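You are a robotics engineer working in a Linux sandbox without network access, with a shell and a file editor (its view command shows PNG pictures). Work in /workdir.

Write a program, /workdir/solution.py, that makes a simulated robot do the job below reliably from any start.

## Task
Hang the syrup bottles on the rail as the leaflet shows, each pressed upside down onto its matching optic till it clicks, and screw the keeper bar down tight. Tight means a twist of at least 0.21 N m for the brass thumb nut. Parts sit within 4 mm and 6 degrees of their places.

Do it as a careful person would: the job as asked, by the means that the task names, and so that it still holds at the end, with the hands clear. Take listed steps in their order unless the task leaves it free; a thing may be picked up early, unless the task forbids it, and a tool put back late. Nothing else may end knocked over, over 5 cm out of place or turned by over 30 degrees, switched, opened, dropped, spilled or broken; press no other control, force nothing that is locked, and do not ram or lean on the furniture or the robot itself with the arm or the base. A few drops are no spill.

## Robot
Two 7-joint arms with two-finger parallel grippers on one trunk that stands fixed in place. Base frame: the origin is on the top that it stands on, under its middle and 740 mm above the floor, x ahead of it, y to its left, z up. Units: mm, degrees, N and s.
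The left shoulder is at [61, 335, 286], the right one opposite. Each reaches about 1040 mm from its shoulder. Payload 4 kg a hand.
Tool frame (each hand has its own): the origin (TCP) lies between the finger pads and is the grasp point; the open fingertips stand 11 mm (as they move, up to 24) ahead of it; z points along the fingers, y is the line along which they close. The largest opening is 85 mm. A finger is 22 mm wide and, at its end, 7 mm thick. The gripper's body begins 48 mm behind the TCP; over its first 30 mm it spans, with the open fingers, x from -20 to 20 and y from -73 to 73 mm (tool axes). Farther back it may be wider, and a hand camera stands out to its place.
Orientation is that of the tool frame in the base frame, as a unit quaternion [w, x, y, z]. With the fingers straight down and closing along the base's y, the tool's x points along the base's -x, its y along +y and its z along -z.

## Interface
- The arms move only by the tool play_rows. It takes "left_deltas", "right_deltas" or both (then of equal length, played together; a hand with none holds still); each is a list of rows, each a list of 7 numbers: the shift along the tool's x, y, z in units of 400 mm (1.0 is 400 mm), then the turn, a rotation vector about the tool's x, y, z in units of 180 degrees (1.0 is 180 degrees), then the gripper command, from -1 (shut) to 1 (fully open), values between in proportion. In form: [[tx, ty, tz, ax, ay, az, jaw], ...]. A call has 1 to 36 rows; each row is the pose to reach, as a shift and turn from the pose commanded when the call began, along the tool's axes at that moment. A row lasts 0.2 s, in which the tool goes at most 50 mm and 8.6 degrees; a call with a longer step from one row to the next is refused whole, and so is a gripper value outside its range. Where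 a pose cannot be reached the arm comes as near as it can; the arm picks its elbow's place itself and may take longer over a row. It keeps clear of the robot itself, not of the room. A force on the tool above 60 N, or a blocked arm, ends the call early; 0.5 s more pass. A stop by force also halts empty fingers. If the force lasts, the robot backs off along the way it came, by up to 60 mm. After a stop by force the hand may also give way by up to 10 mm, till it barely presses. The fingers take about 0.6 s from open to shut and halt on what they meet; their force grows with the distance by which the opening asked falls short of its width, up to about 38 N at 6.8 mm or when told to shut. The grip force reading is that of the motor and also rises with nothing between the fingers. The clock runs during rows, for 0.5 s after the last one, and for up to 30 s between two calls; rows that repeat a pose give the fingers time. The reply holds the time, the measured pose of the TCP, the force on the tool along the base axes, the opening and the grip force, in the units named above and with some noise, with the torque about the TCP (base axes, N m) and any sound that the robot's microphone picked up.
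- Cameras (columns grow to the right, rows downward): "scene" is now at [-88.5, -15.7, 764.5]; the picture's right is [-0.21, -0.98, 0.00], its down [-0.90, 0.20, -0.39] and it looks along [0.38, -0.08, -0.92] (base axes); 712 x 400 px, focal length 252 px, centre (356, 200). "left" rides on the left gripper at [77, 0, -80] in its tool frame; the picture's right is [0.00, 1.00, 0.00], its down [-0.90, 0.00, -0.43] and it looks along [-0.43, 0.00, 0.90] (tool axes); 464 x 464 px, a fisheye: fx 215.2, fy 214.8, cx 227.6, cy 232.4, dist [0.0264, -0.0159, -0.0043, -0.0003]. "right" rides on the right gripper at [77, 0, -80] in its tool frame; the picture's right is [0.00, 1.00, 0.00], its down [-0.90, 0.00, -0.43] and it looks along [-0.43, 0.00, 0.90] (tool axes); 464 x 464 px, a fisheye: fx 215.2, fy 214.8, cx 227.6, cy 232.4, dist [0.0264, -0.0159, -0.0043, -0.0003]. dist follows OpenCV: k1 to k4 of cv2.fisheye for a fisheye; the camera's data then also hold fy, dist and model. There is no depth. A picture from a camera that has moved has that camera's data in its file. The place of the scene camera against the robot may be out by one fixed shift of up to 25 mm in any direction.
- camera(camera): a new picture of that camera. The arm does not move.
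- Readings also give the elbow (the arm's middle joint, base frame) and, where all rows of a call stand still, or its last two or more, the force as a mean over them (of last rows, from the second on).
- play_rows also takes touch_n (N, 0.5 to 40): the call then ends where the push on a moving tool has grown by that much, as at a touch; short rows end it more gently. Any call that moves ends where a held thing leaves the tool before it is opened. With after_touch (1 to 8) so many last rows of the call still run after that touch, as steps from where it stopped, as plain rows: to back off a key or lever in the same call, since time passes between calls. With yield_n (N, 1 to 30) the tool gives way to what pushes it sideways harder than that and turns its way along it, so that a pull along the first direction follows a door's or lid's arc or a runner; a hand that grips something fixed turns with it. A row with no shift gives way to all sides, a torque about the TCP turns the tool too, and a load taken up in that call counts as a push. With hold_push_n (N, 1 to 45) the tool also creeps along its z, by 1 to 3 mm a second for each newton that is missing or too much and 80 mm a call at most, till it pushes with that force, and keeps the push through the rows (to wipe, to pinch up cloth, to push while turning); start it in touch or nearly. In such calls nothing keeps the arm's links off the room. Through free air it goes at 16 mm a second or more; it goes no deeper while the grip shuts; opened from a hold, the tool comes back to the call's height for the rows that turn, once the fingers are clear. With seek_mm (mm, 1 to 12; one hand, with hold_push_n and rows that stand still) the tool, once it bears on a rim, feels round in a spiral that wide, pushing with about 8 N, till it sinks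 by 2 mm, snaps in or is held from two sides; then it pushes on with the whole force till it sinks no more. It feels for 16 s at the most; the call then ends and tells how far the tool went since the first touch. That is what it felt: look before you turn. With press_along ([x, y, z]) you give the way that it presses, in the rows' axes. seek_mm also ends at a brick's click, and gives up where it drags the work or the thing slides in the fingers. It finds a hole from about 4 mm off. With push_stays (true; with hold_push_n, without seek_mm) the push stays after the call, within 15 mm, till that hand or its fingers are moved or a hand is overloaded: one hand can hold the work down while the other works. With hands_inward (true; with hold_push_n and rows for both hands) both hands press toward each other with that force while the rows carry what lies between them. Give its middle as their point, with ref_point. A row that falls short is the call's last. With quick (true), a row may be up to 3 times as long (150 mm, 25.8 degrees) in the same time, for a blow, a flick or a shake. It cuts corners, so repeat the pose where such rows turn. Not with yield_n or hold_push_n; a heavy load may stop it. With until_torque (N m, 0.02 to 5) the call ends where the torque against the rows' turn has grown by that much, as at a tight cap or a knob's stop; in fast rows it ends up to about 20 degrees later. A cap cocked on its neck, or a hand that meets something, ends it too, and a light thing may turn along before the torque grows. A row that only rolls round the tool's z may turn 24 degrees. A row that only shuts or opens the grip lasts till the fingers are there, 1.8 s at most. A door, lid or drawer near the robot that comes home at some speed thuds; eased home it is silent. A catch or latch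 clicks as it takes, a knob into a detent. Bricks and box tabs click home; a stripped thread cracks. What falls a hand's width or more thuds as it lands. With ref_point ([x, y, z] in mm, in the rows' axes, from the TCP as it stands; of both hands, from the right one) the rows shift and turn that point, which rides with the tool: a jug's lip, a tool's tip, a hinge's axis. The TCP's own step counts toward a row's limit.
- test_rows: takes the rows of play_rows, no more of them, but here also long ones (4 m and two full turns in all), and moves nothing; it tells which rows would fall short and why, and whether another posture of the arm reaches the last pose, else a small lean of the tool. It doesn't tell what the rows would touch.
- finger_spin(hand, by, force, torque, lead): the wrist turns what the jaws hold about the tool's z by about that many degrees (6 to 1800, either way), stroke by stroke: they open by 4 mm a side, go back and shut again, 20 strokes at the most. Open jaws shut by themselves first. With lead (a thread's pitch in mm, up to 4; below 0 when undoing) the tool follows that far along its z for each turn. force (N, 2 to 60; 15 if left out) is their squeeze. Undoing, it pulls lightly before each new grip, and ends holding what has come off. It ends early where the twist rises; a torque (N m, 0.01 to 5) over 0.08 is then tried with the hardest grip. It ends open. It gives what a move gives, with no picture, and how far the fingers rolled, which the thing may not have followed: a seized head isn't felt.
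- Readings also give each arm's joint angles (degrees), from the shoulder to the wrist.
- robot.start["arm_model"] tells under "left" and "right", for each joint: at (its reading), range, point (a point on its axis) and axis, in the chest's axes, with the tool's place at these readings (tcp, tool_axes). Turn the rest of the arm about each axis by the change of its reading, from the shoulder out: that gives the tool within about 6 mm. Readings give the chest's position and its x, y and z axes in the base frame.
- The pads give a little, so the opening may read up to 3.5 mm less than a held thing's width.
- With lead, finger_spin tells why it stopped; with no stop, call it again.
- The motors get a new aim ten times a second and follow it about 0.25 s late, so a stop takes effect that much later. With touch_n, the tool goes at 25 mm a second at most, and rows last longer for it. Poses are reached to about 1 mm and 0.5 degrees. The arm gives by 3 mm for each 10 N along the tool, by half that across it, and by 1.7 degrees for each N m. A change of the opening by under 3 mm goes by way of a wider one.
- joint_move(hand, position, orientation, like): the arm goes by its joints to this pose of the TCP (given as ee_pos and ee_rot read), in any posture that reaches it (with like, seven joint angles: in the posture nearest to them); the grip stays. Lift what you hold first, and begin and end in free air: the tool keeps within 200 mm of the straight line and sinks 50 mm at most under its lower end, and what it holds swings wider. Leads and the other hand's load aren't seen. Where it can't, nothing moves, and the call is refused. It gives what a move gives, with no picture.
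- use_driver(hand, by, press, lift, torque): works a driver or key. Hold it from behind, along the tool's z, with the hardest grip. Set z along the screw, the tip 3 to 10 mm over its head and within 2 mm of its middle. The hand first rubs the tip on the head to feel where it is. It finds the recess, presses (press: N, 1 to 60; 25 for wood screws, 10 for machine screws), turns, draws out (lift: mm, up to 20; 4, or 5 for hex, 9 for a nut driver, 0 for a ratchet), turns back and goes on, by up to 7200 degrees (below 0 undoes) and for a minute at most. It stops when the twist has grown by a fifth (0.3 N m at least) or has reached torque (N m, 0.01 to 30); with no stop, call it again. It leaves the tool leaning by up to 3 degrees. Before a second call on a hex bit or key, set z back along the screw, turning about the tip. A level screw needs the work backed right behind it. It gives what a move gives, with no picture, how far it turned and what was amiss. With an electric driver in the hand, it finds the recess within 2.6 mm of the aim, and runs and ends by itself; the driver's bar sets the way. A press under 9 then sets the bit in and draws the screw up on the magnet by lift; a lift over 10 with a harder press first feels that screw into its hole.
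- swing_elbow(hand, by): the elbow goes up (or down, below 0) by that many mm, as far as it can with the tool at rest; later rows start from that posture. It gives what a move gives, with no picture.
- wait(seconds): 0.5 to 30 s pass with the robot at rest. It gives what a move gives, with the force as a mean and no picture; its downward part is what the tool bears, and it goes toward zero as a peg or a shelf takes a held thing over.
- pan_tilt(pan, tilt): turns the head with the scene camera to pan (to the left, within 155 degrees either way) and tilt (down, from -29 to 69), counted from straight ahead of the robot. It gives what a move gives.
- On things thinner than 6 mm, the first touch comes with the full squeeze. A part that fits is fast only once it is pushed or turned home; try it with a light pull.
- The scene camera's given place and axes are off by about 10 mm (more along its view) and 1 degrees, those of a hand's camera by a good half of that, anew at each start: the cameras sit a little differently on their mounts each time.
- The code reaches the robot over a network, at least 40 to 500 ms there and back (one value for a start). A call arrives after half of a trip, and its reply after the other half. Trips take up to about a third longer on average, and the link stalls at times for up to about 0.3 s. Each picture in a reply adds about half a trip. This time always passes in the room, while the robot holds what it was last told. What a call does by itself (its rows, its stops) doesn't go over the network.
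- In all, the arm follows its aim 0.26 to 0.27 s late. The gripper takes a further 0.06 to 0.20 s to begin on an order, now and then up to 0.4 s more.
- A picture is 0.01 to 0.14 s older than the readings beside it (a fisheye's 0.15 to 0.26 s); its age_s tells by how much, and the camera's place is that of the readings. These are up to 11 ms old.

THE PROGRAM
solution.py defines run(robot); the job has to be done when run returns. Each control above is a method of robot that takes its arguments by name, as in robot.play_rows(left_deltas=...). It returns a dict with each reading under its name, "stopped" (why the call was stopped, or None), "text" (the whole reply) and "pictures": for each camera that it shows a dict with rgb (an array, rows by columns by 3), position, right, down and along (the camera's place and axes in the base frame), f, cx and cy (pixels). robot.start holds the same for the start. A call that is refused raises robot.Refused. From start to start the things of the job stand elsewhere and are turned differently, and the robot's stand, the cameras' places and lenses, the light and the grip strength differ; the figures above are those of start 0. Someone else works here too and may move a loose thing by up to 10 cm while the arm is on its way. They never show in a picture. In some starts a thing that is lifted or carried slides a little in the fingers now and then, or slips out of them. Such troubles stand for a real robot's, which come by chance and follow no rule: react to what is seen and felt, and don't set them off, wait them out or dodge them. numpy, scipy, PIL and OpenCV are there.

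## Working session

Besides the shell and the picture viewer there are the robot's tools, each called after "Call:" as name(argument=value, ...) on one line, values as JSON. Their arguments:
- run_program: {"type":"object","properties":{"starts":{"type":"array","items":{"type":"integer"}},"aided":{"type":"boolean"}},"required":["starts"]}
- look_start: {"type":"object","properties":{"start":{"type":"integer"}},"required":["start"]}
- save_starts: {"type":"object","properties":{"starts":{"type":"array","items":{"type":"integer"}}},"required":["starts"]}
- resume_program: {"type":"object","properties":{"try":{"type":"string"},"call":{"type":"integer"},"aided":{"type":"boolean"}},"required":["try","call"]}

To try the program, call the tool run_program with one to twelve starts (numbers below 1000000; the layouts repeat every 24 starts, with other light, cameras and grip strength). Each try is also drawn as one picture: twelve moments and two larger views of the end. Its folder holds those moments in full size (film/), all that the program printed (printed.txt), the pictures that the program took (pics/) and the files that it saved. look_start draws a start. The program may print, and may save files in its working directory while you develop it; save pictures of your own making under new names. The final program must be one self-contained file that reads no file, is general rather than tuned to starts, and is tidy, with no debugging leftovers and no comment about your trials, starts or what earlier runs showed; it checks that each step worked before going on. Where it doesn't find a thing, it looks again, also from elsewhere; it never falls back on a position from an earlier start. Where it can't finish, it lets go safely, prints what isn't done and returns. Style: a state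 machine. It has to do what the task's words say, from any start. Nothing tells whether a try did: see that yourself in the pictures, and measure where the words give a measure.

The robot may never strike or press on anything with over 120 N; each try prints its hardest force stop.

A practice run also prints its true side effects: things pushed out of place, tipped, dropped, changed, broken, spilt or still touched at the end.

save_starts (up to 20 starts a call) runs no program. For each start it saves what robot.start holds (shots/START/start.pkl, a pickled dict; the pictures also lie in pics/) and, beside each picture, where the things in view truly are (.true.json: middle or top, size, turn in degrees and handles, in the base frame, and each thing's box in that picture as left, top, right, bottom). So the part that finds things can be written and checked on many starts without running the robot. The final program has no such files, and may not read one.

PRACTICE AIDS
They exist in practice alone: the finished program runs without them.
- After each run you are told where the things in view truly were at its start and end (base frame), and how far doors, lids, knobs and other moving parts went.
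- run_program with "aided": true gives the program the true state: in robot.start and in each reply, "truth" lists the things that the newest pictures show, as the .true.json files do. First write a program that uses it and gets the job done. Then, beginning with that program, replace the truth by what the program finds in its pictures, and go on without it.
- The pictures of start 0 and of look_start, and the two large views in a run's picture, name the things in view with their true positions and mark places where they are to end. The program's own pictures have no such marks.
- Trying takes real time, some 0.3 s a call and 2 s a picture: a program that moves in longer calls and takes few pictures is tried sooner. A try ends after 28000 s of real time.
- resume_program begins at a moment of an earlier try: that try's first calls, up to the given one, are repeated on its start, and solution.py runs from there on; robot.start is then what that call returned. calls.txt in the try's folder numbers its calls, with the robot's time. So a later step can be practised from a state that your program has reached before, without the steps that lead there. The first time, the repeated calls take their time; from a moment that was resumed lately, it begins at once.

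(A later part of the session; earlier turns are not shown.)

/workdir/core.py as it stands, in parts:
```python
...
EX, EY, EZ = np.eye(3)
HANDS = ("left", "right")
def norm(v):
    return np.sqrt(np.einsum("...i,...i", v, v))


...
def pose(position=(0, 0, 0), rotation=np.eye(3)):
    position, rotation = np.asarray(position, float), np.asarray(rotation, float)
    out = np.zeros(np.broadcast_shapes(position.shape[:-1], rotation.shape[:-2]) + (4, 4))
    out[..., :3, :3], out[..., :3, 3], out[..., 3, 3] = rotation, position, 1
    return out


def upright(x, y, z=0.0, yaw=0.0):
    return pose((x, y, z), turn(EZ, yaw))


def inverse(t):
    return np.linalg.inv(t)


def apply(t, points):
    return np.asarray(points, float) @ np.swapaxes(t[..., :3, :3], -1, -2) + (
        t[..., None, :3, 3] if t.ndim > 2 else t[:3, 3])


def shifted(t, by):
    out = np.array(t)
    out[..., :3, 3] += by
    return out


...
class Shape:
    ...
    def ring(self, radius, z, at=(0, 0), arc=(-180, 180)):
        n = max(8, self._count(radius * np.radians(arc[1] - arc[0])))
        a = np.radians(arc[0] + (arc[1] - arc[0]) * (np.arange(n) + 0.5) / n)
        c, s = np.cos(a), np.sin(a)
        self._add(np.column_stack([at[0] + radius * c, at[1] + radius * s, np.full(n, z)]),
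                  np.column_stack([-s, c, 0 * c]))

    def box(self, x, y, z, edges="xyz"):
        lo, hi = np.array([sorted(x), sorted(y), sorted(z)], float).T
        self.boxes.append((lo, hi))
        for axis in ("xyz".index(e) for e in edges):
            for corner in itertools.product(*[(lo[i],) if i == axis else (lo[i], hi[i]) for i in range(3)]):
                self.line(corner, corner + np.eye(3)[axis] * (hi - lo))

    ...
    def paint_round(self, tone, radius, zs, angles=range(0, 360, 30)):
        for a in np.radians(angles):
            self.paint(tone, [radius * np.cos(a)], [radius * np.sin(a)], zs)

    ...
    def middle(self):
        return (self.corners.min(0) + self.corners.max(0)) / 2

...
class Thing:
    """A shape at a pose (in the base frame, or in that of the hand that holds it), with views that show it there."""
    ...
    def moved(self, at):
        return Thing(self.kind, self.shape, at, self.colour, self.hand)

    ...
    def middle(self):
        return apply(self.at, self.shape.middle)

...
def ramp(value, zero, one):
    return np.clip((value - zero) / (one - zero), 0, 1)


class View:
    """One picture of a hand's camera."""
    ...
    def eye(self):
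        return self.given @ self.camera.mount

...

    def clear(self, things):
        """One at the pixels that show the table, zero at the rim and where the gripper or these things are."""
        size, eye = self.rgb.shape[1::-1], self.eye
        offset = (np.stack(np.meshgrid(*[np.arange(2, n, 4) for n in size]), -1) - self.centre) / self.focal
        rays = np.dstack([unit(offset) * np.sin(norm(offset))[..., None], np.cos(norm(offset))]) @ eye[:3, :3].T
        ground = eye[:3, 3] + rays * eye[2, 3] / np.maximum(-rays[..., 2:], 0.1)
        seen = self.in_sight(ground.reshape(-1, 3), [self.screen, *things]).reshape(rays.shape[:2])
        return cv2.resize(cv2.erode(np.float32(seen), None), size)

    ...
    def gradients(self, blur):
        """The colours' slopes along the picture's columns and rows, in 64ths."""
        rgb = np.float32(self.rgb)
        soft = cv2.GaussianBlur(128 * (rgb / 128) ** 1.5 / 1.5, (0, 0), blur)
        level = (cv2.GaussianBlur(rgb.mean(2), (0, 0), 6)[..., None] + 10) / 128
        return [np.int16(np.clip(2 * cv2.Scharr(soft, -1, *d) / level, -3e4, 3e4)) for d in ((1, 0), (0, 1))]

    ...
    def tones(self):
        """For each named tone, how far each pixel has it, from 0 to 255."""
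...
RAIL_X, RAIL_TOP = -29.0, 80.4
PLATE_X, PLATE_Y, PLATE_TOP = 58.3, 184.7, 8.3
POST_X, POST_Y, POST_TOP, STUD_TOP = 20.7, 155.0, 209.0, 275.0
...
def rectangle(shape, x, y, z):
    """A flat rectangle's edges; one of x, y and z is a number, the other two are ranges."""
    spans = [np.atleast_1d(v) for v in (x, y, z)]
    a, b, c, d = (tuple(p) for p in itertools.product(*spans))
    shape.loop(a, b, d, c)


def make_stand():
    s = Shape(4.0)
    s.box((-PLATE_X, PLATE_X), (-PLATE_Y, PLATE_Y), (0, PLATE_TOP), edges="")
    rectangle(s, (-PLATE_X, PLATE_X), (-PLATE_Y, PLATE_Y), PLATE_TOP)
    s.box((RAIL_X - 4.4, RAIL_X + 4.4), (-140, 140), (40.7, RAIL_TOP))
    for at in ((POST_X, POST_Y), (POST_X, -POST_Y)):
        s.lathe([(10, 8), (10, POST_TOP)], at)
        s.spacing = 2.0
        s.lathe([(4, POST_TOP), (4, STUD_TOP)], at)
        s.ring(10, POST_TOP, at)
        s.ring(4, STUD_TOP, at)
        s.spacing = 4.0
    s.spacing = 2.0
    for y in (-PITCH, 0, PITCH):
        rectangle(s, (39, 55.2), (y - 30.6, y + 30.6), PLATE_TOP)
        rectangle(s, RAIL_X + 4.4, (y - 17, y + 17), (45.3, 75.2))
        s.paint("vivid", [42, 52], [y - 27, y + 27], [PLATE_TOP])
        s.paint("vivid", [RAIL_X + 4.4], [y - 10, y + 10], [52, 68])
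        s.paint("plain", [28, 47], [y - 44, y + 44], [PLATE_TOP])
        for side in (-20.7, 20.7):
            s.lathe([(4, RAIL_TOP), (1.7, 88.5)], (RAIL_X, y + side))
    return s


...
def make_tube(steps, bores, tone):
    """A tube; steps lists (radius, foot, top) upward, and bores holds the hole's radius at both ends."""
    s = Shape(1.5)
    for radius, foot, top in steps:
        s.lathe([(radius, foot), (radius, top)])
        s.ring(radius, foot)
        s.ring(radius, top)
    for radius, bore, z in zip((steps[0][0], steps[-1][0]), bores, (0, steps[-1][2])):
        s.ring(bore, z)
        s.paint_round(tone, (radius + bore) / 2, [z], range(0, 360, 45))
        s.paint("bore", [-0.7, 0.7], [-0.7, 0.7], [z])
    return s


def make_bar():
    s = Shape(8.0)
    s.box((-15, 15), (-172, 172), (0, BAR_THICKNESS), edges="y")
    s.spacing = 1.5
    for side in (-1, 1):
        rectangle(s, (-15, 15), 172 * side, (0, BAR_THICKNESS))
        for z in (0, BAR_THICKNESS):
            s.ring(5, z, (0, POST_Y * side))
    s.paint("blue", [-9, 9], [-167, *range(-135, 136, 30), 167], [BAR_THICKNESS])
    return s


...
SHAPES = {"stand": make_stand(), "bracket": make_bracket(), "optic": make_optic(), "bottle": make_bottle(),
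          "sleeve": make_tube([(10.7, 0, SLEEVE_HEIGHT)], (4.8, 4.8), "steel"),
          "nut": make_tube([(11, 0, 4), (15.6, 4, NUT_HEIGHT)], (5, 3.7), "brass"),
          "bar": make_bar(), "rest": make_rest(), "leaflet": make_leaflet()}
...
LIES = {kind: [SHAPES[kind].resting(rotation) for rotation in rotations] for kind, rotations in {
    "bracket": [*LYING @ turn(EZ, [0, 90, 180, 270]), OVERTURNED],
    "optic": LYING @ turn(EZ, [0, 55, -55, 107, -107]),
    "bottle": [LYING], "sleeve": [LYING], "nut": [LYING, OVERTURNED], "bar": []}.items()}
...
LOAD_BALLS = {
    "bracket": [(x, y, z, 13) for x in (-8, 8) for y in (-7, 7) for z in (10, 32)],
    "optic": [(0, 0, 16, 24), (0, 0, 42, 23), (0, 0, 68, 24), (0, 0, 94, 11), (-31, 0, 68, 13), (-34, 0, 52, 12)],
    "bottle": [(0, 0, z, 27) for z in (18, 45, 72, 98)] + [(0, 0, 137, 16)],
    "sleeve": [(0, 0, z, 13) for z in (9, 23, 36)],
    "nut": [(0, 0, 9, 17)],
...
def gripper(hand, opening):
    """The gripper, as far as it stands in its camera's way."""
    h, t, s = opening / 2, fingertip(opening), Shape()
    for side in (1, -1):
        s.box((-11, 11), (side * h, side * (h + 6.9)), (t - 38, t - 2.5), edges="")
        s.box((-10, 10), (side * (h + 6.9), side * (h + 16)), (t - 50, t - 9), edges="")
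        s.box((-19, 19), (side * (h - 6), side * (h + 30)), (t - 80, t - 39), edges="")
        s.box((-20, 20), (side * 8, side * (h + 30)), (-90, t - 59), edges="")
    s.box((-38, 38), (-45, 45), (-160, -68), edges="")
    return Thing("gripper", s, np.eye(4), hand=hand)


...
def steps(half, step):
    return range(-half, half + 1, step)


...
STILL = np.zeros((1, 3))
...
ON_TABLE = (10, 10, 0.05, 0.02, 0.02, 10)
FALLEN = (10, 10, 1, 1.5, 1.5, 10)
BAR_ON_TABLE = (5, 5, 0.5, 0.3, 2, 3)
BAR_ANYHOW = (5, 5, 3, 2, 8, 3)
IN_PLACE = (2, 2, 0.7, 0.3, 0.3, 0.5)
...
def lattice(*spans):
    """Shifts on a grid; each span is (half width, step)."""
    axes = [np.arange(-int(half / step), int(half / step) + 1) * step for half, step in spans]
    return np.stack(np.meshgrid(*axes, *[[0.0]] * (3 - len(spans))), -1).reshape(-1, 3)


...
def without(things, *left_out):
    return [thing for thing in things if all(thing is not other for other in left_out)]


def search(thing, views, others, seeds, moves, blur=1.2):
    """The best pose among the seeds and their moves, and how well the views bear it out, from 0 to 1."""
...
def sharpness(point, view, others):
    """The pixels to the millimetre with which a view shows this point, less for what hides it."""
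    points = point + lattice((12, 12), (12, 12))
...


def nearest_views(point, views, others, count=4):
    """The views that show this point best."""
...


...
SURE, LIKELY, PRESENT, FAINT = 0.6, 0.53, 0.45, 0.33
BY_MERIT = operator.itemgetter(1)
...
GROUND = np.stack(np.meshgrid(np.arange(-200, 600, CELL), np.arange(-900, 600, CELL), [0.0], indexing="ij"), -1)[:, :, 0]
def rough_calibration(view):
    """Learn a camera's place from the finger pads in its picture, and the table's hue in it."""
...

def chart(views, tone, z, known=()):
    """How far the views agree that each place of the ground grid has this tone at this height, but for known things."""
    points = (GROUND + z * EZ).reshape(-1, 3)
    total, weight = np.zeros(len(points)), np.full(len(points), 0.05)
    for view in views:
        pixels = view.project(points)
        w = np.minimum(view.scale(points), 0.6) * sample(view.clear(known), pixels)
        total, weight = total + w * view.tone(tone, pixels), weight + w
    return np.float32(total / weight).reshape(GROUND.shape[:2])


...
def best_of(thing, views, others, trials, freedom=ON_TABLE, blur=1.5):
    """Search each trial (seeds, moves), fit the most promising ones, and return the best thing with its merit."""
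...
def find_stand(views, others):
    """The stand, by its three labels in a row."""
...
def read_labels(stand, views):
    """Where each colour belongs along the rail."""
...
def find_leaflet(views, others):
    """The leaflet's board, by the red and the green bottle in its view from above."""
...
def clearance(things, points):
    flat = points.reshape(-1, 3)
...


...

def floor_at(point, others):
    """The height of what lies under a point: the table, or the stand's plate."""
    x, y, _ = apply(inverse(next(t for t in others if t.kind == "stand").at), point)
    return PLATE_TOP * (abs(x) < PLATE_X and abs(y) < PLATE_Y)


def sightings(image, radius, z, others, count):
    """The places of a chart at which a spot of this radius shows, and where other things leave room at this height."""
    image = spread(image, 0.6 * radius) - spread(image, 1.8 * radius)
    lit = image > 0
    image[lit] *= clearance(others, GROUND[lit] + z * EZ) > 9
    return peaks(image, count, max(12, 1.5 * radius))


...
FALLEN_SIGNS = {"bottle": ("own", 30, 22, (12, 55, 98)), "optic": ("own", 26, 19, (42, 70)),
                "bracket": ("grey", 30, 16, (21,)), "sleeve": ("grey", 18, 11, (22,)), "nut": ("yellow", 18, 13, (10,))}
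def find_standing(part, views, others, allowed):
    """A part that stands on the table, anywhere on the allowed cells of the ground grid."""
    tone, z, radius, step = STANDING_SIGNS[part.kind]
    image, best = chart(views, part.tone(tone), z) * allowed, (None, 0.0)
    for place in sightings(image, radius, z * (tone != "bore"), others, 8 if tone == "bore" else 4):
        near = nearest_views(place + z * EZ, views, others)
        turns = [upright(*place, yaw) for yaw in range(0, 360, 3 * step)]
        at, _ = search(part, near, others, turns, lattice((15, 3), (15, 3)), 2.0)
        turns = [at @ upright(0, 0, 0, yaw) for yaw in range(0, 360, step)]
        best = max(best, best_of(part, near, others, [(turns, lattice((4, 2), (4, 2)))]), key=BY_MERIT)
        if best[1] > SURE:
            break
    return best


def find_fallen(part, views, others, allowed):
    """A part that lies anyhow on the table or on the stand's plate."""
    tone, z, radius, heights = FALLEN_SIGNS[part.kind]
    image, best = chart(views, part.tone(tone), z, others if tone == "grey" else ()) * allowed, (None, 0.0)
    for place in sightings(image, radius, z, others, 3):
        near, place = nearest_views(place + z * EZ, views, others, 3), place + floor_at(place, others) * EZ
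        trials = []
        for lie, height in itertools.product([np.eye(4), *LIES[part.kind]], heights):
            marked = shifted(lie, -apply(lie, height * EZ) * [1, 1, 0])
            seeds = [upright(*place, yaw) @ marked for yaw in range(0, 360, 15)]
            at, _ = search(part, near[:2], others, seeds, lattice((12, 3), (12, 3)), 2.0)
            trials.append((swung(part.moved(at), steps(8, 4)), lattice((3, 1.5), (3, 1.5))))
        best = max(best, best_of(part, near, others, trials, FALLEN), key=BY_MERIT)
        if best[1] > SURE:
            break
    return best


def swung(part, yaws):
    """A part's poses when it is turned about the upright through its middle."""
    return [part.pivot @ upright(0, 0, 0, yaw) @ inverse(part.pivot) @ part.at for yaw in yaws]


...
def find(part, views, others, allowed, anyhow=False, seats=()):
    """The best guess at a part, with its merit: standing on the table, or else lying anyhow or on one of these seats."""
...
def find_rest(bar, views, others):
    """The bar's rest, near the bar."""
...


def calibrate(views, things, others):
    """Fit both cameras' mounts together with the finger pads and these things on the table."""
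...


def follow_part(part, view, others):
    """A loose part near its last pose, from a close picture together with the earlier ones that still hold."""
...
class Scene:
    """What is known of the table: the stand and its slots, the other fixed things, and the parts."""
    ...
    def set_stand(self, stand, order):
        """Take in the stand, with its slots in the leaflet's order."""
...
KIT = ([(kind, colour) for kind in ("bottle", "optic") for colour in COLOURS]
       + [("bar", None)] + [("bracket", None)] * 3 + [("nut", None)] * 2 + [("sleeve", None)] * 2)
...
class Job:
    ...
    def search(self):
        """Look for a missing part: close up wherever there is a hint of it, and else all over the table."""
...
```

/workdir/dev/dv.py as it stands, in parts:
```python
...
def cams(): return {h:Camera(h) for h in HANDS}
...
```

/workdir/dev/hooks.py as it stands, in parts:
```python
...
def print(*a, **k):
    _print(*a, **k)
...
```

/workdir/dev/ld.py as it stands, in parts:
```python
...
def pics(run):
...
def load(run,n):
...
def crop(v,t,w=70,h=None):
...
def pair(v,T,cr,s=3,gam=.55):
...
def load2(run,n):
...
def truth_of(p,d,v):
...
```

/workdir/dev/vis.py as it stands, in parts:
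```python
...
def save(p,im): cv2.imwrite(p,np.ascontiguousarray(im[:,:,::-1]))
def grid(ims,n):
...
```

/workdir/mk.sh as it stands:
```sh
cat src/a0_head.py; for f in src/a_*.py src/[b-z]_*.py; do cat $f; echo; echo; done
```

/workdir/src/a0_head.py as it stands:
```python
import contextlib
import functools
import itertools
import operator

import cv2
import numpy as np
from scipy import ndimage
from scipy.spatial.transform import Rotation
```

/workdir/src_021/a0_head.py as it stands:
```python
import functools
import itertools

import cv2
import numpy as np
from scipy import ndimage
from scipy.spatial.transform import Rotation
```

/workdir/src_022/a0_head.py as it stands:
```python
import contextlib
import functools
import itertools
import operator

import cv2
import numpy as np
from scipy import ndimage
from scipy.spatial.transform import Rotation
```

View /workdir/v/a.png

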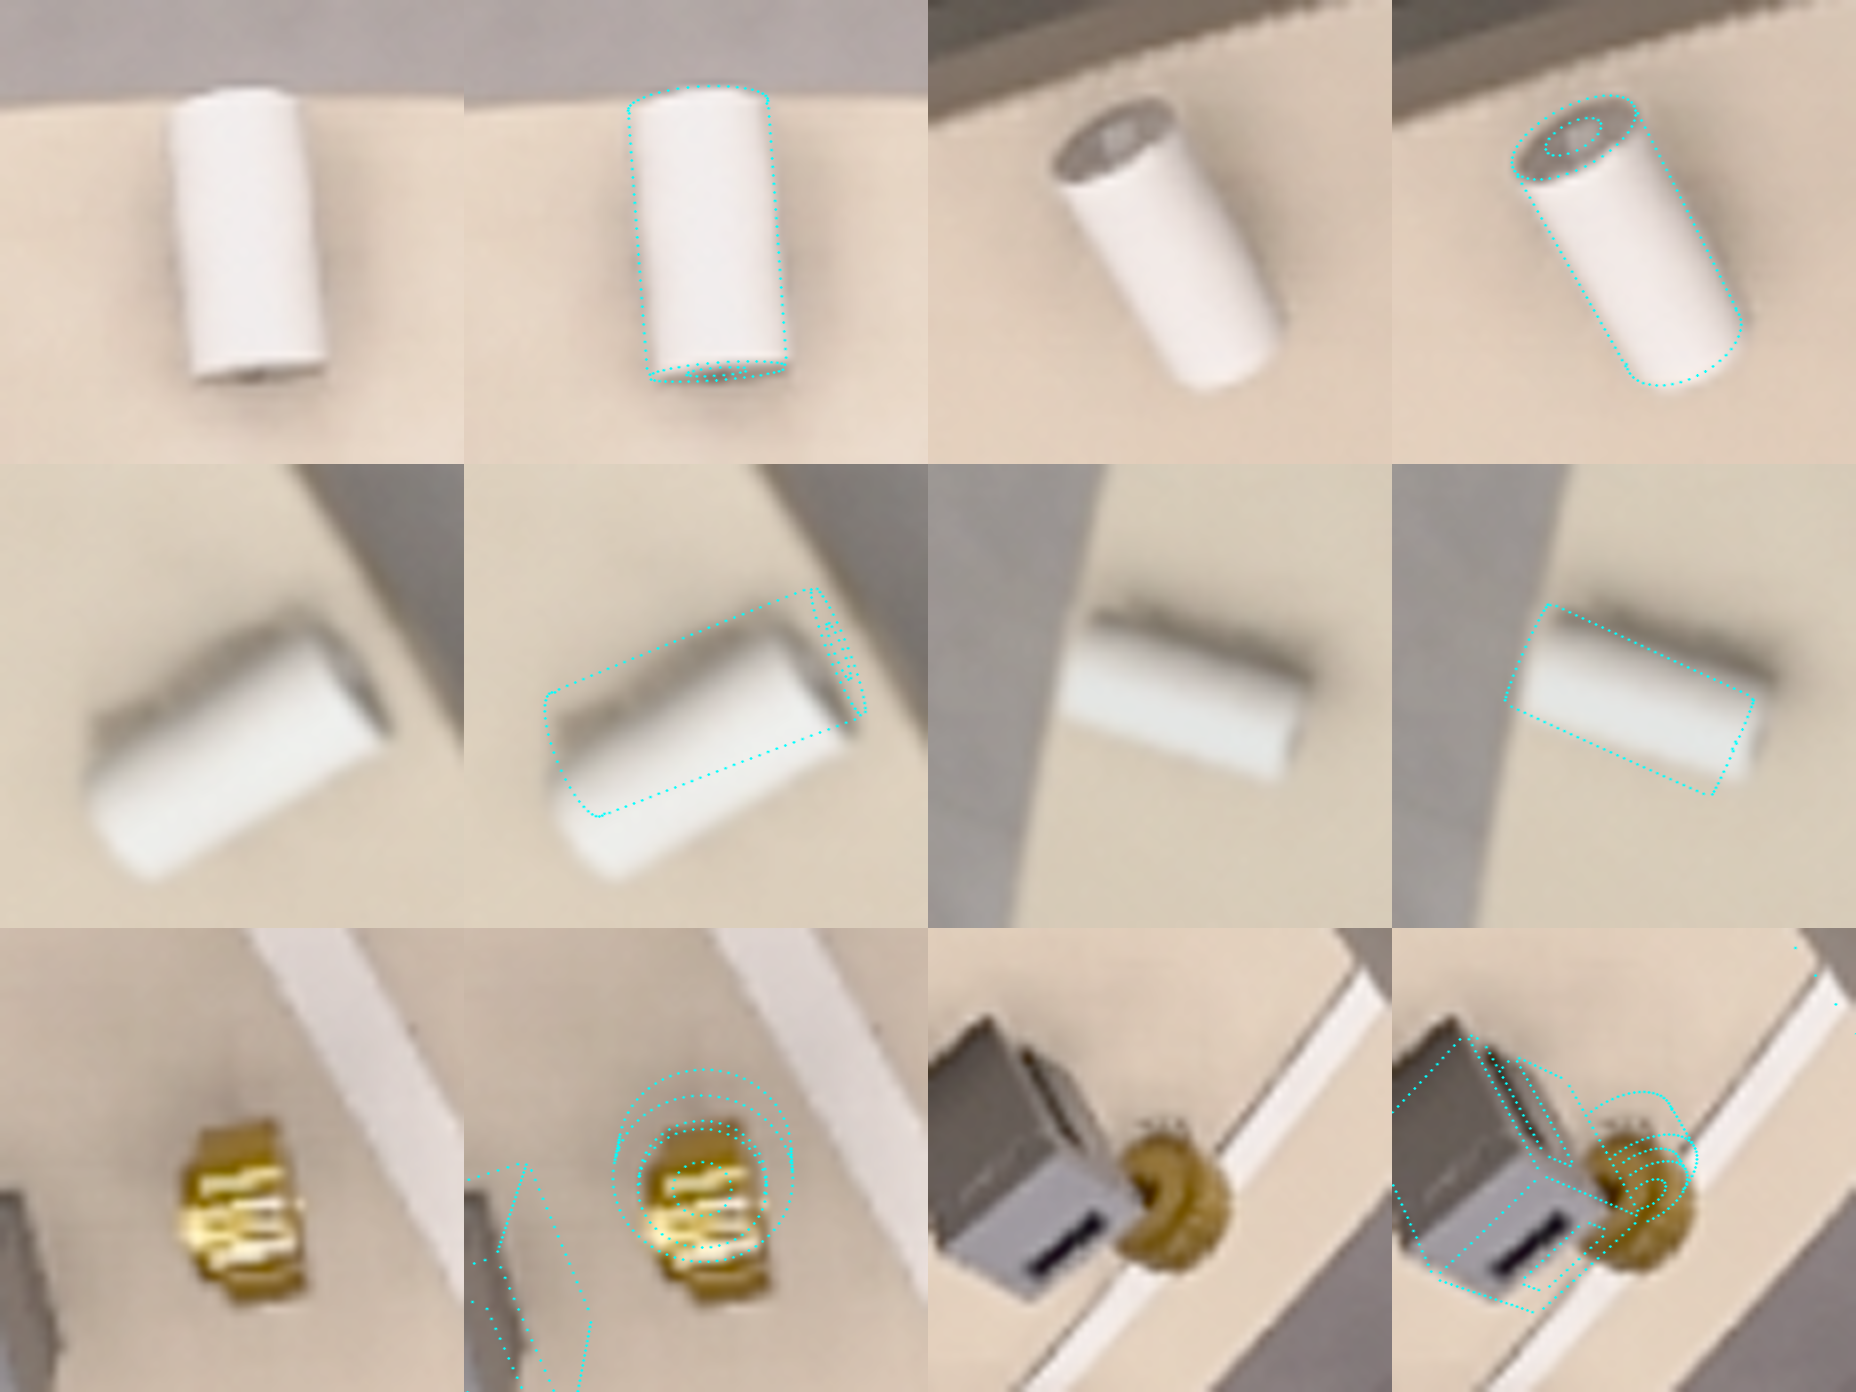

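```bash
cd /workdir; cat > dev/s9.py <<'P'
# survey regression: merit and error of each part; kinds as args
from dev.ld import *
import sys
from multiprocessing import Pool
K=sys.argv[1:]
def one(run):
    P=list(pics(run))[:6]
    if len(P)<6: return ''
    C=cams(); VS=[lv(f'runs/{run}/pics/000_{h}.png',C) for h in HANDS]
    for v in VS: rough_calibration(v)
    TR={}
    for n in P:
        d=pickle.load(open(f'runs/{run}/pic_{n}.pkl','rb')); VS.append(View(V.load(pics(run)[n]),C[d['hand']],gripper(d['hand'],d['gape'])))
        for t in d['truth'] or []: TR[t['name'],tuple(t['centre'])]=t
    S=Scene(); stand,m=find_stand(VS,S.things); calibrate(VS,[stand],S.things); S.set_stand(stand,read_labels(stand,VS))
    lf,m=find_leaflet(VS,S.things); S.fixtures.append(lf); out=[]
    for kind,col in KIT+[(k,None) for k in K if k in('nut','sleeve','bracket')]:
        f,m=find(Thing(kind,SHAPES[kind],None,col),VS,S.things,S.free_ground)
        tr=[t for t in TR.values() if kind in t['name']]
        e=min([norm(t['centre']-f.middle) for t in tr]+[999]) if f else -1
        if kind in K: out.append('%s%s%.2f/%.0f'%(kind[:2],'' if e<8 else '!',m,e))
        if m>LIKELY:
            S.parts.append(f)
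            if kind=='bar': r,m=find_rest(f,VS,S.things); S.fixtures+=[r]*(m>FAINT)
    return run+' '+' '.join(out)
if __name__=='__main__':
    R=[r[5:] for r in sorted(glob.glob('runs/02[0-9]_*'))]
    with Pool(2) as p:
        for l in p.imap(one,R):
            if l: print(l,flush=True)
P
export OMP_NUM_THREADS=1 OPENBLAS_NUM_THREADS=1; time python -m dev.s9 nut sleeve bracket bar
```

```text
020_start53 ba!0.39/243 br0.65/0 br0.62/1 br0.63/0 nu!0.49/176 nu!0.49/176 sl!0.29/210 sl!0.29/210 nu!0.49/176 sl!0.29/210 br!0.36/836
020_start54 ba!0.23/442 br0.63/1 br0.66/0 br0.55/2 nu0.76/1 nu0.68/1 sl!0.53/295 sl!0.37/282 nu!0.39/145 sl!0.37/282 br!0.40/161
020_start55 ba!0.12/420 br0.72/1 br0.62/1 br0.56/2 nu0.80/0 nu0.62/1 sl!0.30/238 sl!0.30/238 nu!0.42/577 sl!0.30/238 br!0.33/481
020_start56 ba!0.14/490 br0.67/1 br0.73/1 br0.70/2 nu0.54/3 nu!0.43/439 sl!0.58/277 sl!0.35/576 nu!0.43/439 sl!0.35/576 br!0.50/339
020_start58 ba!0.25/437 br0.62/2 br0.68/2 br0.59/3 nu!0.27/579 nu!0.27/579 sl!0.36/329 sl!0.36/329 nu!0.27/579 sl!0.36/329 br!0.46/603
020_start59 ba0.63/2 br0.72/1 br0.77/1 br0.67/2 nu0.79/2 nu0.81/1 sl!0.30/473 sl!0.30/473 nu!0.35/436 sl!0.30/473 br!0.47/207
021_start60 ba0.69/1 br0.69/1 br0.65/1 br0.67/1 nu0.74/1 nu0.58/1 sl0.72/1 sl0.72/1 nu!0.39/299 sl!0.39/366 br!0.53/119
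021_start61 ba0.75/3 br0.67/1 br0.66/1 br0.68/1 nu0.78/0 nu0.78/0 sl0.75/1 sl0.78/1 nu!0.43/112 sl!0.35/34 br!0.45/472
021_start62 ba0.80/1 br0.67/1 br0.65/1 br0.68/0 nu0.80/1 nu0.78/1 sl0.80/1 sl0.80/1 nu!0.32/116 sl!0.35/880 br!0.30/317
021_start63 ba0.67/3 br0.66/1 br0.67/0 br0.66/1 nu0.64/0 nu0.80/0 sl0.74/1 sl0.73/1 nu!0.44/279 sl!0.29/999 br!0.55/170
021_start64 ba0.67/3 br0.66/1 br0.68/0 br0.66/1 nu0.79/1 nu0.72/0 sl0.78/1 sl0.76/1 nu!0.50/128 sl!0.45/151 br!0.29/288
021_start65 ba0.73/2 br0.69/1 br0.69/2 br0.72/1 nu0.79/0 nu0.50/2 sl0.77/1 sl0.76/1 nu0.50/2 sl!0.44/191 br!0.46/608
021_start66 ba0.78/3 br0.67/1 br0.67/1 br0.70/1 nu0.80/0 nu0.78/1 sl0.79/1 sl0.77/1 nu!0.42/131 sl!0.37/597 br!0.42/520
021_start67 ba0.73/1 br0.72/1 br0.68/0 br0.70/1 nu0.80/0 nu0.64/0 sl0.73/1 sl0.60/2 nu!0.40/112 sl!0.35/433 br!0.32/402
021_start68 ba0.74/1 br0.64/1 br0.63/2 br0.64/1 nu0.79/1 nu0.75/1 sl0.75/1 sl0.72/1 nu!0.36/302 sl!0.43/462 br!0.29/379
021_start69 ba0.75/1 br0.71/1 br0.69/0 br0.70/0 nu0.76/1 nu0.80/1 sl0.70/1 sl0.78/1 nu!0.37/259 sl0.41/1 br!0.30/357
021_start70 ba0.59/3 br0.65/1 br0.68/1 br0.65/1 nu0.79/1 nu0.79/2 sl0.76/2 sl0.73/1 nu0.40/4 sl0.42/3 br!0.30/555
021_start71 ba0.79/1 br0.70/0 br0.68/1 br0.74/1 nu0.80/1 nu0.83/0 sl0.79/1 sl0.77/2 nu!0.38/288 sl!0.33/266 br!0.33/462
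022_start0 ba0.72/3 br0.69/1 br0.66/0 br0.68/1 nu0.79/1 nu0.76/1 sl0.77/1 sl0.78/1 nu!0.34/208 sl!0.40/82 br!0.43/581
022_start12 ba0.67/1 br0.62/1 br0.66/1 br0.67/1 nu0.77/1 nu0.48/1 sl0.69/1 sl0.71/1 nu0.48/1 sl!0.39/81 br!0.46/229
022_start13 ba0.81/1 br0.70/1 br0.70/0 br0.69/1 nu0.81/0 nu0.79/1 sl0.78/1 sl0.81/1 nu!0.38/415 sl!0.38/22 br!0.34/439
022_start15 ba0.77/3 br0.65/1 br0.63/0 br0.72/1 nu0.79/0 nu0.76/1 sl0.74/2 sl0.74/2 nu!0.50/121 sl!0.31/578 br!0.29/661
022_start16 ba0.72/1 br0.68/1 br0.68/1 br0.66/1 nu0.77/1 nu0.74/1 sl0.76/1 sl0.74/1 nu!0.37/126 sl0.36/1 br!0.32/283
022_start22 ba0.57/4 br0.67/1 br0.67/1 br0.66/1 nu0.80/1 nu0.77/1 sl0.69/1 sl0.73/1 nu!0.30/310 sl0.39/2 br!0.30/282
022_start4 ba0.59/1 br0.71/2 br0.68/1 br0.69/1 nu0.80/0 nu0.75/1 sl0.78/1 sl0.73/2 nu!0.25/182 sl!0.29/842 br!0.44/598
022_start9 ba0.82/1 br0.70/1 br0.71/1 br0.64/1 nu0.74/1 nu0.74/2 sl0.70/1 sl0.76/1 nu!0.29/207 sl!0.53/569 br!0.28/382
real	5m49.111s
user	10m38.702s
sys	0m40.547s
```

```bash
cd /workdir; cat > /tmp/e3.py <<'P'
from dev.ed import *
sub('d_parts','''    for at in ((POST_X, POST_Y), (POST_X, -POST_Y)):
''','''    for side in (-1, 1):
        s.box((RAIL_X - 4.4, RAIL_X + 4.4), (124 * side, 140 * side), (PLATE_TOP, 40.7), edges="z")
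    for at in ((POST_X, POST_Y), (POST_X, -POST_Y)):
''')
P
PYTHONPATH=. python /tmp/e3.py; sh mk.sh > core.py; cat > dev/f1.py <<'P'
from dev.ld import *
ims=[]
for run,n,y in (('022_start0',87,-132),('022_start0',98,-132),('022_start0',112,-132),('022_start0',52,-132)):
    v,T,p,d=load2(run,n); s=T[4]
    t=Thing('p',SHAPES['nut'],s.at@pose((-29,y,15))); ims+=pair(v,T,crop(v,t,39),6,.7)
V.save('v/a.png',V.grid(ims,4))
P
python -m dev.f1
```

```text
(no output)
```

View /workdir/v/a.png

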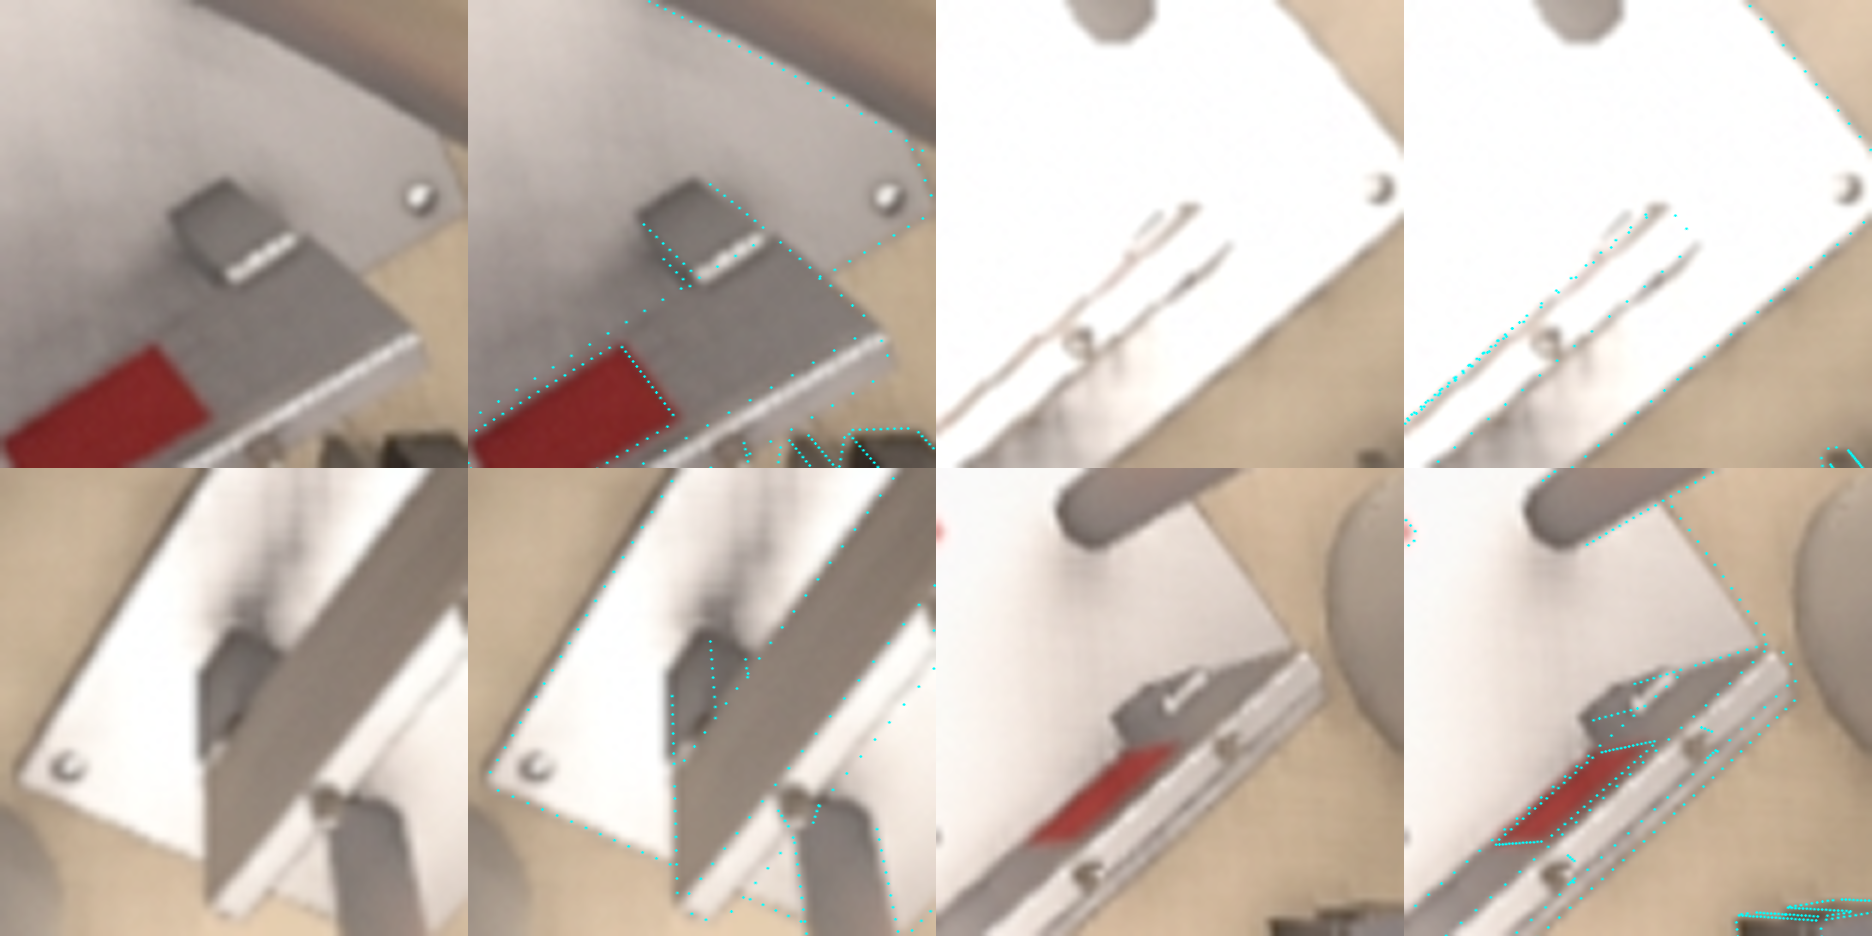

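```bash
cd /workdir; cat > /tmp/e4.py <<'P'
from dev.ed import *
sub('d_parts','''    for side in (-1, 1):
        s.box((RAIL_X - 4.4, RAIL_X + 4.4), (124 * side, 140 * side), (PLATE_TOP, 40.7), edges="z")
    for at in ((POST_X, POST_Y), (POST_X, -POST_Y)):
''','''    for side in (1, -1):
        at = (POST_X, POST_Y * side)
        s.box((RAIL_X - 8, RAIL_X + 8), (124 * side, 140 * side), (PLATE_TOP, 40.7), edges="")
''')
sub('d_parts','''        rectangle(s, (39, 55.2), (y - 30.6, y + 30.6), PLATE_TOP)
''','''        rectangle(s, (39, 55.2), (y - 30.6, y + 30.6), PLATE_TOP)
        s.box((39, 55.2), (y - 30.6, y + 30.6), (0, PLATE_TOP + 0.2), edges="")
''')
sub('d_parts','''        s.ring(radius, top)
    for radius''','''        s.ring(radius, top)
    s.paint_round(tone, radius, np.linspace(foot, top, 5)[1::2], range(0, 360, 60))
    for radius''')
cut('c_view','    def clear(self, things):','        size, eye','''    def clear(self, things, floor):
        """One at the pixels that show the plane at this height, zero at the rim and where it is hidden."""
''')
sub('c_view','rays * eye[2, 3] / np','rays * (eye[2, 3] - floor) / np')
sub('c_view','''        shiny = ''','''        slope = np.hypot(*[norm(np.float32(g)) for g in self.gradients(0.7)]) / 64
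        tones["busy"] = cv2.erode(tones["plain"], None, iterations=2) * ramp(slope, 1.5, 5)
        shiny = ''')
sub('i_find','def chart(views, tone, z, known=()):','def chart(views, tone, z, known=(), floor=0.0):')
sub('i_find','view.clear(known)','view.clear(known, floor)')
cut('i_find','def floor_at(','def sightings','''def floor_at(points, others):
    """The height of what lies under points: the table, or the stand's plate."""
    x, y, _ = np.moveaxis(apply(inverse(next(t for t in others if t.kind == "stand").at), points), -1, 0)
    return PLATE_TOP * ((np.abs(x) < PLATE_X) & (np.abs(y) < PLATE_Y))


def plausible(guess, others):
    """A guess at a loose part as it is, or without merit if it would stick in another thing."""
    part, balls = guess[0], np.array(LOAD_BALLS[guess[0].kind], float)
    return guess if (clearance(others, apply(part.at, balls[:, :3])) > 0.3 * balls[:, 3]).all() else (None, 0.0)


''')
sub('i_find','''        best = max(best, best_of(part, near, others, [(turns, lattice((4, 2), (4, 2)))]), key=BY_MERIT)
''','''        guess = best_of(part, near, others, [(turns, lattice((4, 2), (4, 2)))])
        best = max(best, plausible(guess, others), key=BY_MERIT)
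''')
cut('i_find','def find_fallen(','def swung','''def lay(part, views, others, place, heights, reach):
    """The best of all ways in which a part can lie near a place, with one of these heights of its axis over it."""
    place, trials = np.r_[place[:2], floor_at(place, others)], []
    for lie, height in itertools.product([np.eye(4), *LIES[part.kind]], heights):
        marked = shifted(lie, -apply(lie, height * EZ) * [1, 1, 0])
        seeds = [upright(*place, yaw) @ marked for yaw in range(0, 360, 15)]
        at, _ = search(part, views[:2], others, seeds, lattice((reach, 3), (reach, 3)), 2.0)
        trials.append((swung(part.moved(at), steps(8, 4)), lattice((3, 1.5), (3, 1.5))))
    best = best_of(part, views, others, trials, FALLEN)
    leaning = best_of(part, views, others, [([best[0].at], STILL)], LEANING) if len(views) > 1 else best
    return plausible(leaning if leaning[1] > best[1] + 0.04 else best, others)


def find_fallen(part, views, others, allowed):
    """A part that lies anyhow on the table or on the stand's plate."""
    tone, z, radius, heights = FALLEN_SIGNS[part.kind]
    charts = [chart(views, part.tone(tone), z, others, 0 if tone == "grey" else PLATE_TOP + 0.9)]
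    if tone == "grey":
        charts.append(chart(views, "busy", z, others, PLATE_TOP + 0.9) * (floor_at(GROUND, others) > 0))
    best = (None, 0.0)
    for place in np.vstack([sightings(image * allowed, radius, z, others, 3) for image in charts]):
        near = nearest_views(place + z * EZ, views, others, 3)
        best = max(best, lay(part, near, others, place, heights, 12), key=BY_MERIT)
        if best[1] > SURE:
            break
    return best


''')
sub('h_fit','FALLEN = (10, 10, 1, 1.5, 1.5, 10)\n','FALLEN = (10, 10, 1, 1.5, 1.5, 10)\nLEANING = (10, 10, 4, 15, 15, 10)\n')
P
PYTHONPATH=. python /tmp/e4.py; sh mk.sh > core.py; cat > dev/t2.py <<'P'
# fallen finds, progressively over logged pictures: run/kind[:colour]/from-to/x,y,z
from dev.ld import *
import sys
from multiprocessing import Pool
def test(a):
    run,kc,N,p=a.split('/'); kind,_,col=kc.partition(':'); lo,hi=map(int,N.split('-')); p=np.array(eval(p)); VS=[]; out=[a]
    for n in [n for n in pics(run) if lo<=n<=hi]:
        v,T,_,d=load2(run,n); VS.append(v)
        S=Scene(); S.stand=next(t for t in T if t.kind=='stand'); S.fixtures=[t for t in T if t.kind in('leaflet',)]
        T=[t for t in T if not t.hand]
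        t0=time.process_time(); f,m=find(Thing(kind,SHAPES[kind],None,col or None),VS,T,S.free_ground,True)
        out.append(f'  {n} {m:.2f} '+(f'err {norm(f.middle-p):.0f} {f.middle.round()} axis {f.at[:3,2].round(1)}' if f else '')+f' sharp {sharpness(p,v,T):.2f} cpu {time.process_time()-t0:.0f}')
    return '\n'.join(out)
if __name__=='__main__':
    with Pool(2) as p:
        for l in p.imap(test,sys.argv[1:]): print(l,flush=True)
P
export OMP_NUM_THREADS=1 OPENBLAS_NUM_THREADS=1; time python -m dev.t2 022_start0/bracket/52-92/135,-128,25 022_start15/sleeve/50-68/440,121,10 022_start15/sleeve/61-68/440,121,10 022_start15/nut/286-308/369,-245,15; grep -n "TEST DROP" -A3 runs/022*/log.txt | grep -v "play_rows\|PRINT\|recover" | cut -c1-120; grep -n "left the fingers" -A4 runs/022*/log.txt | grep pic | cut -c1-150
```

```text
022_start0/bracket/52-92/135,-128,25
  52 0.76 err 3 [ 136. -125.   27.] axis [-1.  -0.2  0. ] sharp 0.72 cpu 4
  59 0.76 err 3 [ 136. -126.   26.] axis [-1.  -0.2  0. ] sharp 0.51 cpu 7
  66 0.76 err 3 [ 136. -126.   26.] axis [-1.  -0.2  0. ] sharp 0.00 cpu 7
  73 0.82 err 1 [ 135. -128.   25.] axis [-1.  -0.2  0. ] sharp 0.74 cpu 9
  78 0.82 err 1 [ 135. -128.   25.] axis [-1.  -0.2  0. ] sharp 0.01 cpu 7
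  87 0.76 err 0 [ 135. -128.   25.] axis [-1.  -0.2  0. ] sharp 0.88 cpu 8
  92 0.76 err 0 [ 135. -128.   25.] axis [-1.  -0.2  0. ] sharp 0.00 cpu 12
022_start15/sleeve/50-68/440,121,10
  50 0.62 err 4 [443. 122.  10.] axis [-1.  -0.  -0.1] sharp 0.76 cpu 1
  54 0.53 err 3 [442. 123.  11.] axis [1.  0.1 0. ] sharp 0.76 cpu 5
  61 0.51 err 5 [444. 122.  12.] axis [1.  0.1 0. ] sharp 0.79 cpu 6
  64 0.51 err 5 [444. 122.  12.] axis [1.  0.1 0. ] sharp 0.63 cpu 6
  68 0.51 err 5 [444. 122.  12.] axis [1.  0.1 0. ] sharp 0.50 cpu 6
022_start15/sleeve/61-68/440,121,10
  61 0.55 err 4 [437. 119.  10.] axis [ 1.  -0.  -0.1] sharp 0.79 cpu 3
  64 0.47 err 8 [444. 128.   9.] axis [ 1.  -0.1 -0. ] sharp 0.63 cpu 3
  68 0.47 err 9 [444. 129.  10.] axis [ 1.  -0.2 -0. ] sharp 0.50 cpu 5
022_start15/nut/286-308/369,-245,15
  286 0.44 err 5 [ 374. -244.   16.] axis [ 0.2 -1.   0. ] sharp 0.72 cpu 1
  289 0.53 err 2 [ 369. -243.   15.] axis [ 1.  -0.3 -0. ] sharp 0.92 cpu 1
  292 0.55 err 1 [ 369. -244.   15.] axis [ 1.  -0.3 -0. ] sharp 0.92 cpu 2
  295 0.55 err 1 [ 369. -244.   15.] axis [ 1.  -0.3 -0. ] sharp 0.71 cpu 2
  302 0.55 err 1 [ 369. -244.   15.] axis [ 1.  -0.3 -0. ] sharp 0.22 cpu 2
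  308 0.55 err 1 [ 369. -244.   15.] axis [ 1.  -0.3 -0. ] sharp 0.45 cpu 2
runs/022_start0/log.txt:35:   TEST DROP at [144.  -60.4 130.7]
--
runs/022_start12/log.txt:59:   TEST DROP at [ 207.1 -697.2   86.6]
--
runs/022_start12/log.txt:211:   TEST DROP at [ 444.2 -680.1   91.7]
--
runs/022_start13/log.txt:312:   TEST DROP at [ 378.3 -168.9  200.4]
--
runs/022_start15/log.txt:35:   TEST DROP at [251.9 102.7 150.1]
--
runs/022_start15/log.txt:212:   TEST DROP at [ 370.8 -252.5  112.4]
--
runs/022_start15/log.txt:315:   TEST DROP at [ 296.2 -381.5  304. ]
--
runs/022_start16/log.txt:327:   TEST DROP at [422.1  50.  100.8]
--
runs/022_start22/log.txt:111:   TEST DROP at [263.8 -34.2 316.9]
--
runs/022_start9/log.txt:35:   TEST DROP at [298.3  90.5 136.5]
runs/022_start0/log.txt-42-   #52 pic right ([135.0, -128.0, 25.0], -7.0, 90, [8.0, 42.0])
runs/022_start12/log.txt-65-   #81 pic right ([146.0, -716.0, 18.0], -81.0, 90, [0.0, 37.0])
runs/022_start12/log.txt-219-   #231 pic right ([376.0, -537.0, 52.0], -136.0, 0, [0.0, 103.0])
runs/022_start13/log.txt-319-   #352 pic left ([279.0, 19.0, 75.0], -82.0, 180, [0.0, 150.0])
runs/022_start15/log.txt-42-   #50 pic right ([273.0, 162.0, 23.0], 160.0, 0, [0.0, 45.0])
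runs/022_start15/log.txt-218-   #286 pic right ([369.0, -245.0, 15.0], -108.0, 90, [-5.0, 35.0])
runs/022_start15/log.txt-322-   #491 pic right ([326.0, -367.0, 14.0], -31.0, 38, [-5.0, 33.0])
runs/022_start16/log.txt-334-   #361 pic left ([381.0, 100.0, 25.0], 85.0, 90, [-10.0, 60.0])
runs/022_start22/log.txt-118-   #117 pic right ([254.0, -22.0, 4.0], 90.0, 0, [0.0, 8.0])
runs/022_start9/log.txt-43-   #56 pic right ([96.0, -49.0, 23.0], -178.0, 0, [0.0, 45.0])
real	0m56.090s
user	1m39.891s
sys	0m0.764s
```

```bash
cd /workdir; cat > dev/c9.py <<'P'
from dev.ld import *
run='022_start15'
for n in (50,54,61,64):
    v,T,p,d=load2(run,n); out=[]
    for t in T[4:]:
        if t.kind in('stand','leaflet','rest','bar') or sharpness(t.middle,v,without(T,t))<.45: continue
        t.views=[]; f,m=follow_part(t,v,without(T,t)); tr=truth_of(t,d,v)
        if tr and norm(tr['centre']-t.middle)<20: out.append(f'{t.kind[:3]} {t.middle[:2].round()} {m:.2f} {(f.middle-t.middle)[:2].round(1)}')
    print(n,v.hand,v.eye[:3,3].round(),*out,sep=' | ')
P
python -m dev.c9; grep -n "sleeve" runs/022_start15/printed.txt | head; sed -n 36,60p runs/022_start15/log.txt | cut -c1-150
```

```text
50 | right | [377. 103. 290.] | bot [104.  54.] 0.59 [1.2 0.7] | bot [328. -54.] 0.66 [1.5 0.7] | bot [289.  27.] 0.65 [1.1 0.3] | bra [ 321. -236.] 0.61 [1.8 0.9] | sle [272. 162.] 0.63 [1.4 1.2]
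54 | right | [589.  70. 250.] | bot [328. -54.] 0.71 [0.8 0.7] | bra [ 321. -236.] 0.64 [1.6 0.9] | nut [ 310. -146.] 0.71 [1.8 1. ] | sle [272. 162.] 0.61 [0.7 1.2]
61 | left | [515. 247. 242.] | bot [328. -54.] 0.65 [-1.1 -1.5] | bot [289.  27.] 0.69 [-1.8 -1.6] | sle [272. 162.] 0.57 [-0.9 -0.5]
64 | left | [ 415. -131.  242.] | bot [328. -54.] 0.53 [-1.  -0.1] | bot [289.  27.] 0.73 [-1.1  0. ] | nut [ 310. -146.] 0.76 [-0.6 -0.7] | sle [272. 162.] 0.55 [-1.   1.1]
2:The sleeve has left the fingers.
   #43 play_rows {} pos [252.6 101.1 168.7] F [ 1.   0.4 -0.4] w 33.3 | None | heard: thud
PRINT Trouble: test drop.
recover #44 t=116 cpu=28 wall=48:43
PRINT The sleeve has left the fingers.
   #46 play_rows {'touch_n': 8} pos [261.7  97.9 227.8] F [-0.3  0.2  0.4] w 43.5 | None | 
search #46 t=120 cpu=28 wall=48:47
   #50 pic right ([273.0, 162.0, 23.0], 160.0, 0, [0.0, 45.0])
   find sleeve 0.57 [443.5 122.1  10.2] z [-9.9 -0.4 -0.9]
   #54 pic right ([440.0, 121.0, 10.0], -84.0, 90, [-4.0, 25.0])
   find sleeve 0.45 [442.4 122.9  10.8] z [10.   0.8  0.2]
   #61 pic left ([440.0, 121.0, 10.0], -84.0, 90, [-4.0, 25.0])
   find sleeve 0.45 [444.1 121.8  11.8] z [9.9 1.1 0.1]
   #64 pic left ([440.0, 121.0, 10.0], -84.0, 90, [-4.0, 25.0])
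   find sleeve 0.39 [447.  415.   10.3] z [-10.    0.2  -0.1]
   #68 pic left ([440.0, 121.0, 10.0], -84.0, 90, [-4.0, 25.0])
   find sleeve 0.41 [457.4 408.2   9.9] z [  0.3 -10.    0.4]
   #71 pic left ([273.0, 162.0, 23.0], 160.0, 0, [0.0, 45.0])
   find sleeve 0.35 [126.  384.6  12.1] z [ 9.3 -3.6  0.1]
   #77 pic left ([273.0, 162.0, 23.0], 160.0, 0, [0.0, 45.0])
   find sleeve 0.40 [459.4 388.1  10.1] z [ 2.  -9.8  0.1]
   #81 pic left ([440.0, 121.0, 10.0], -84.0, 90, [-4.0, 25.0])
   find sleeve 0.37 [465.2 387.5  10.5] z [ 4.6 -8.9 -0. ]
   #86 pic left ([273.0, 162.0, 23.0], 160.0, 0, [0.0, 45.0])
   find sleeve 0.32 [ -22.3 -572.7   22.5] z [ 0.  0. 10.]
   #91 pic left ([273.0, 162.0, 23.0], 160.0, 0, [0.0, 45.0])
```

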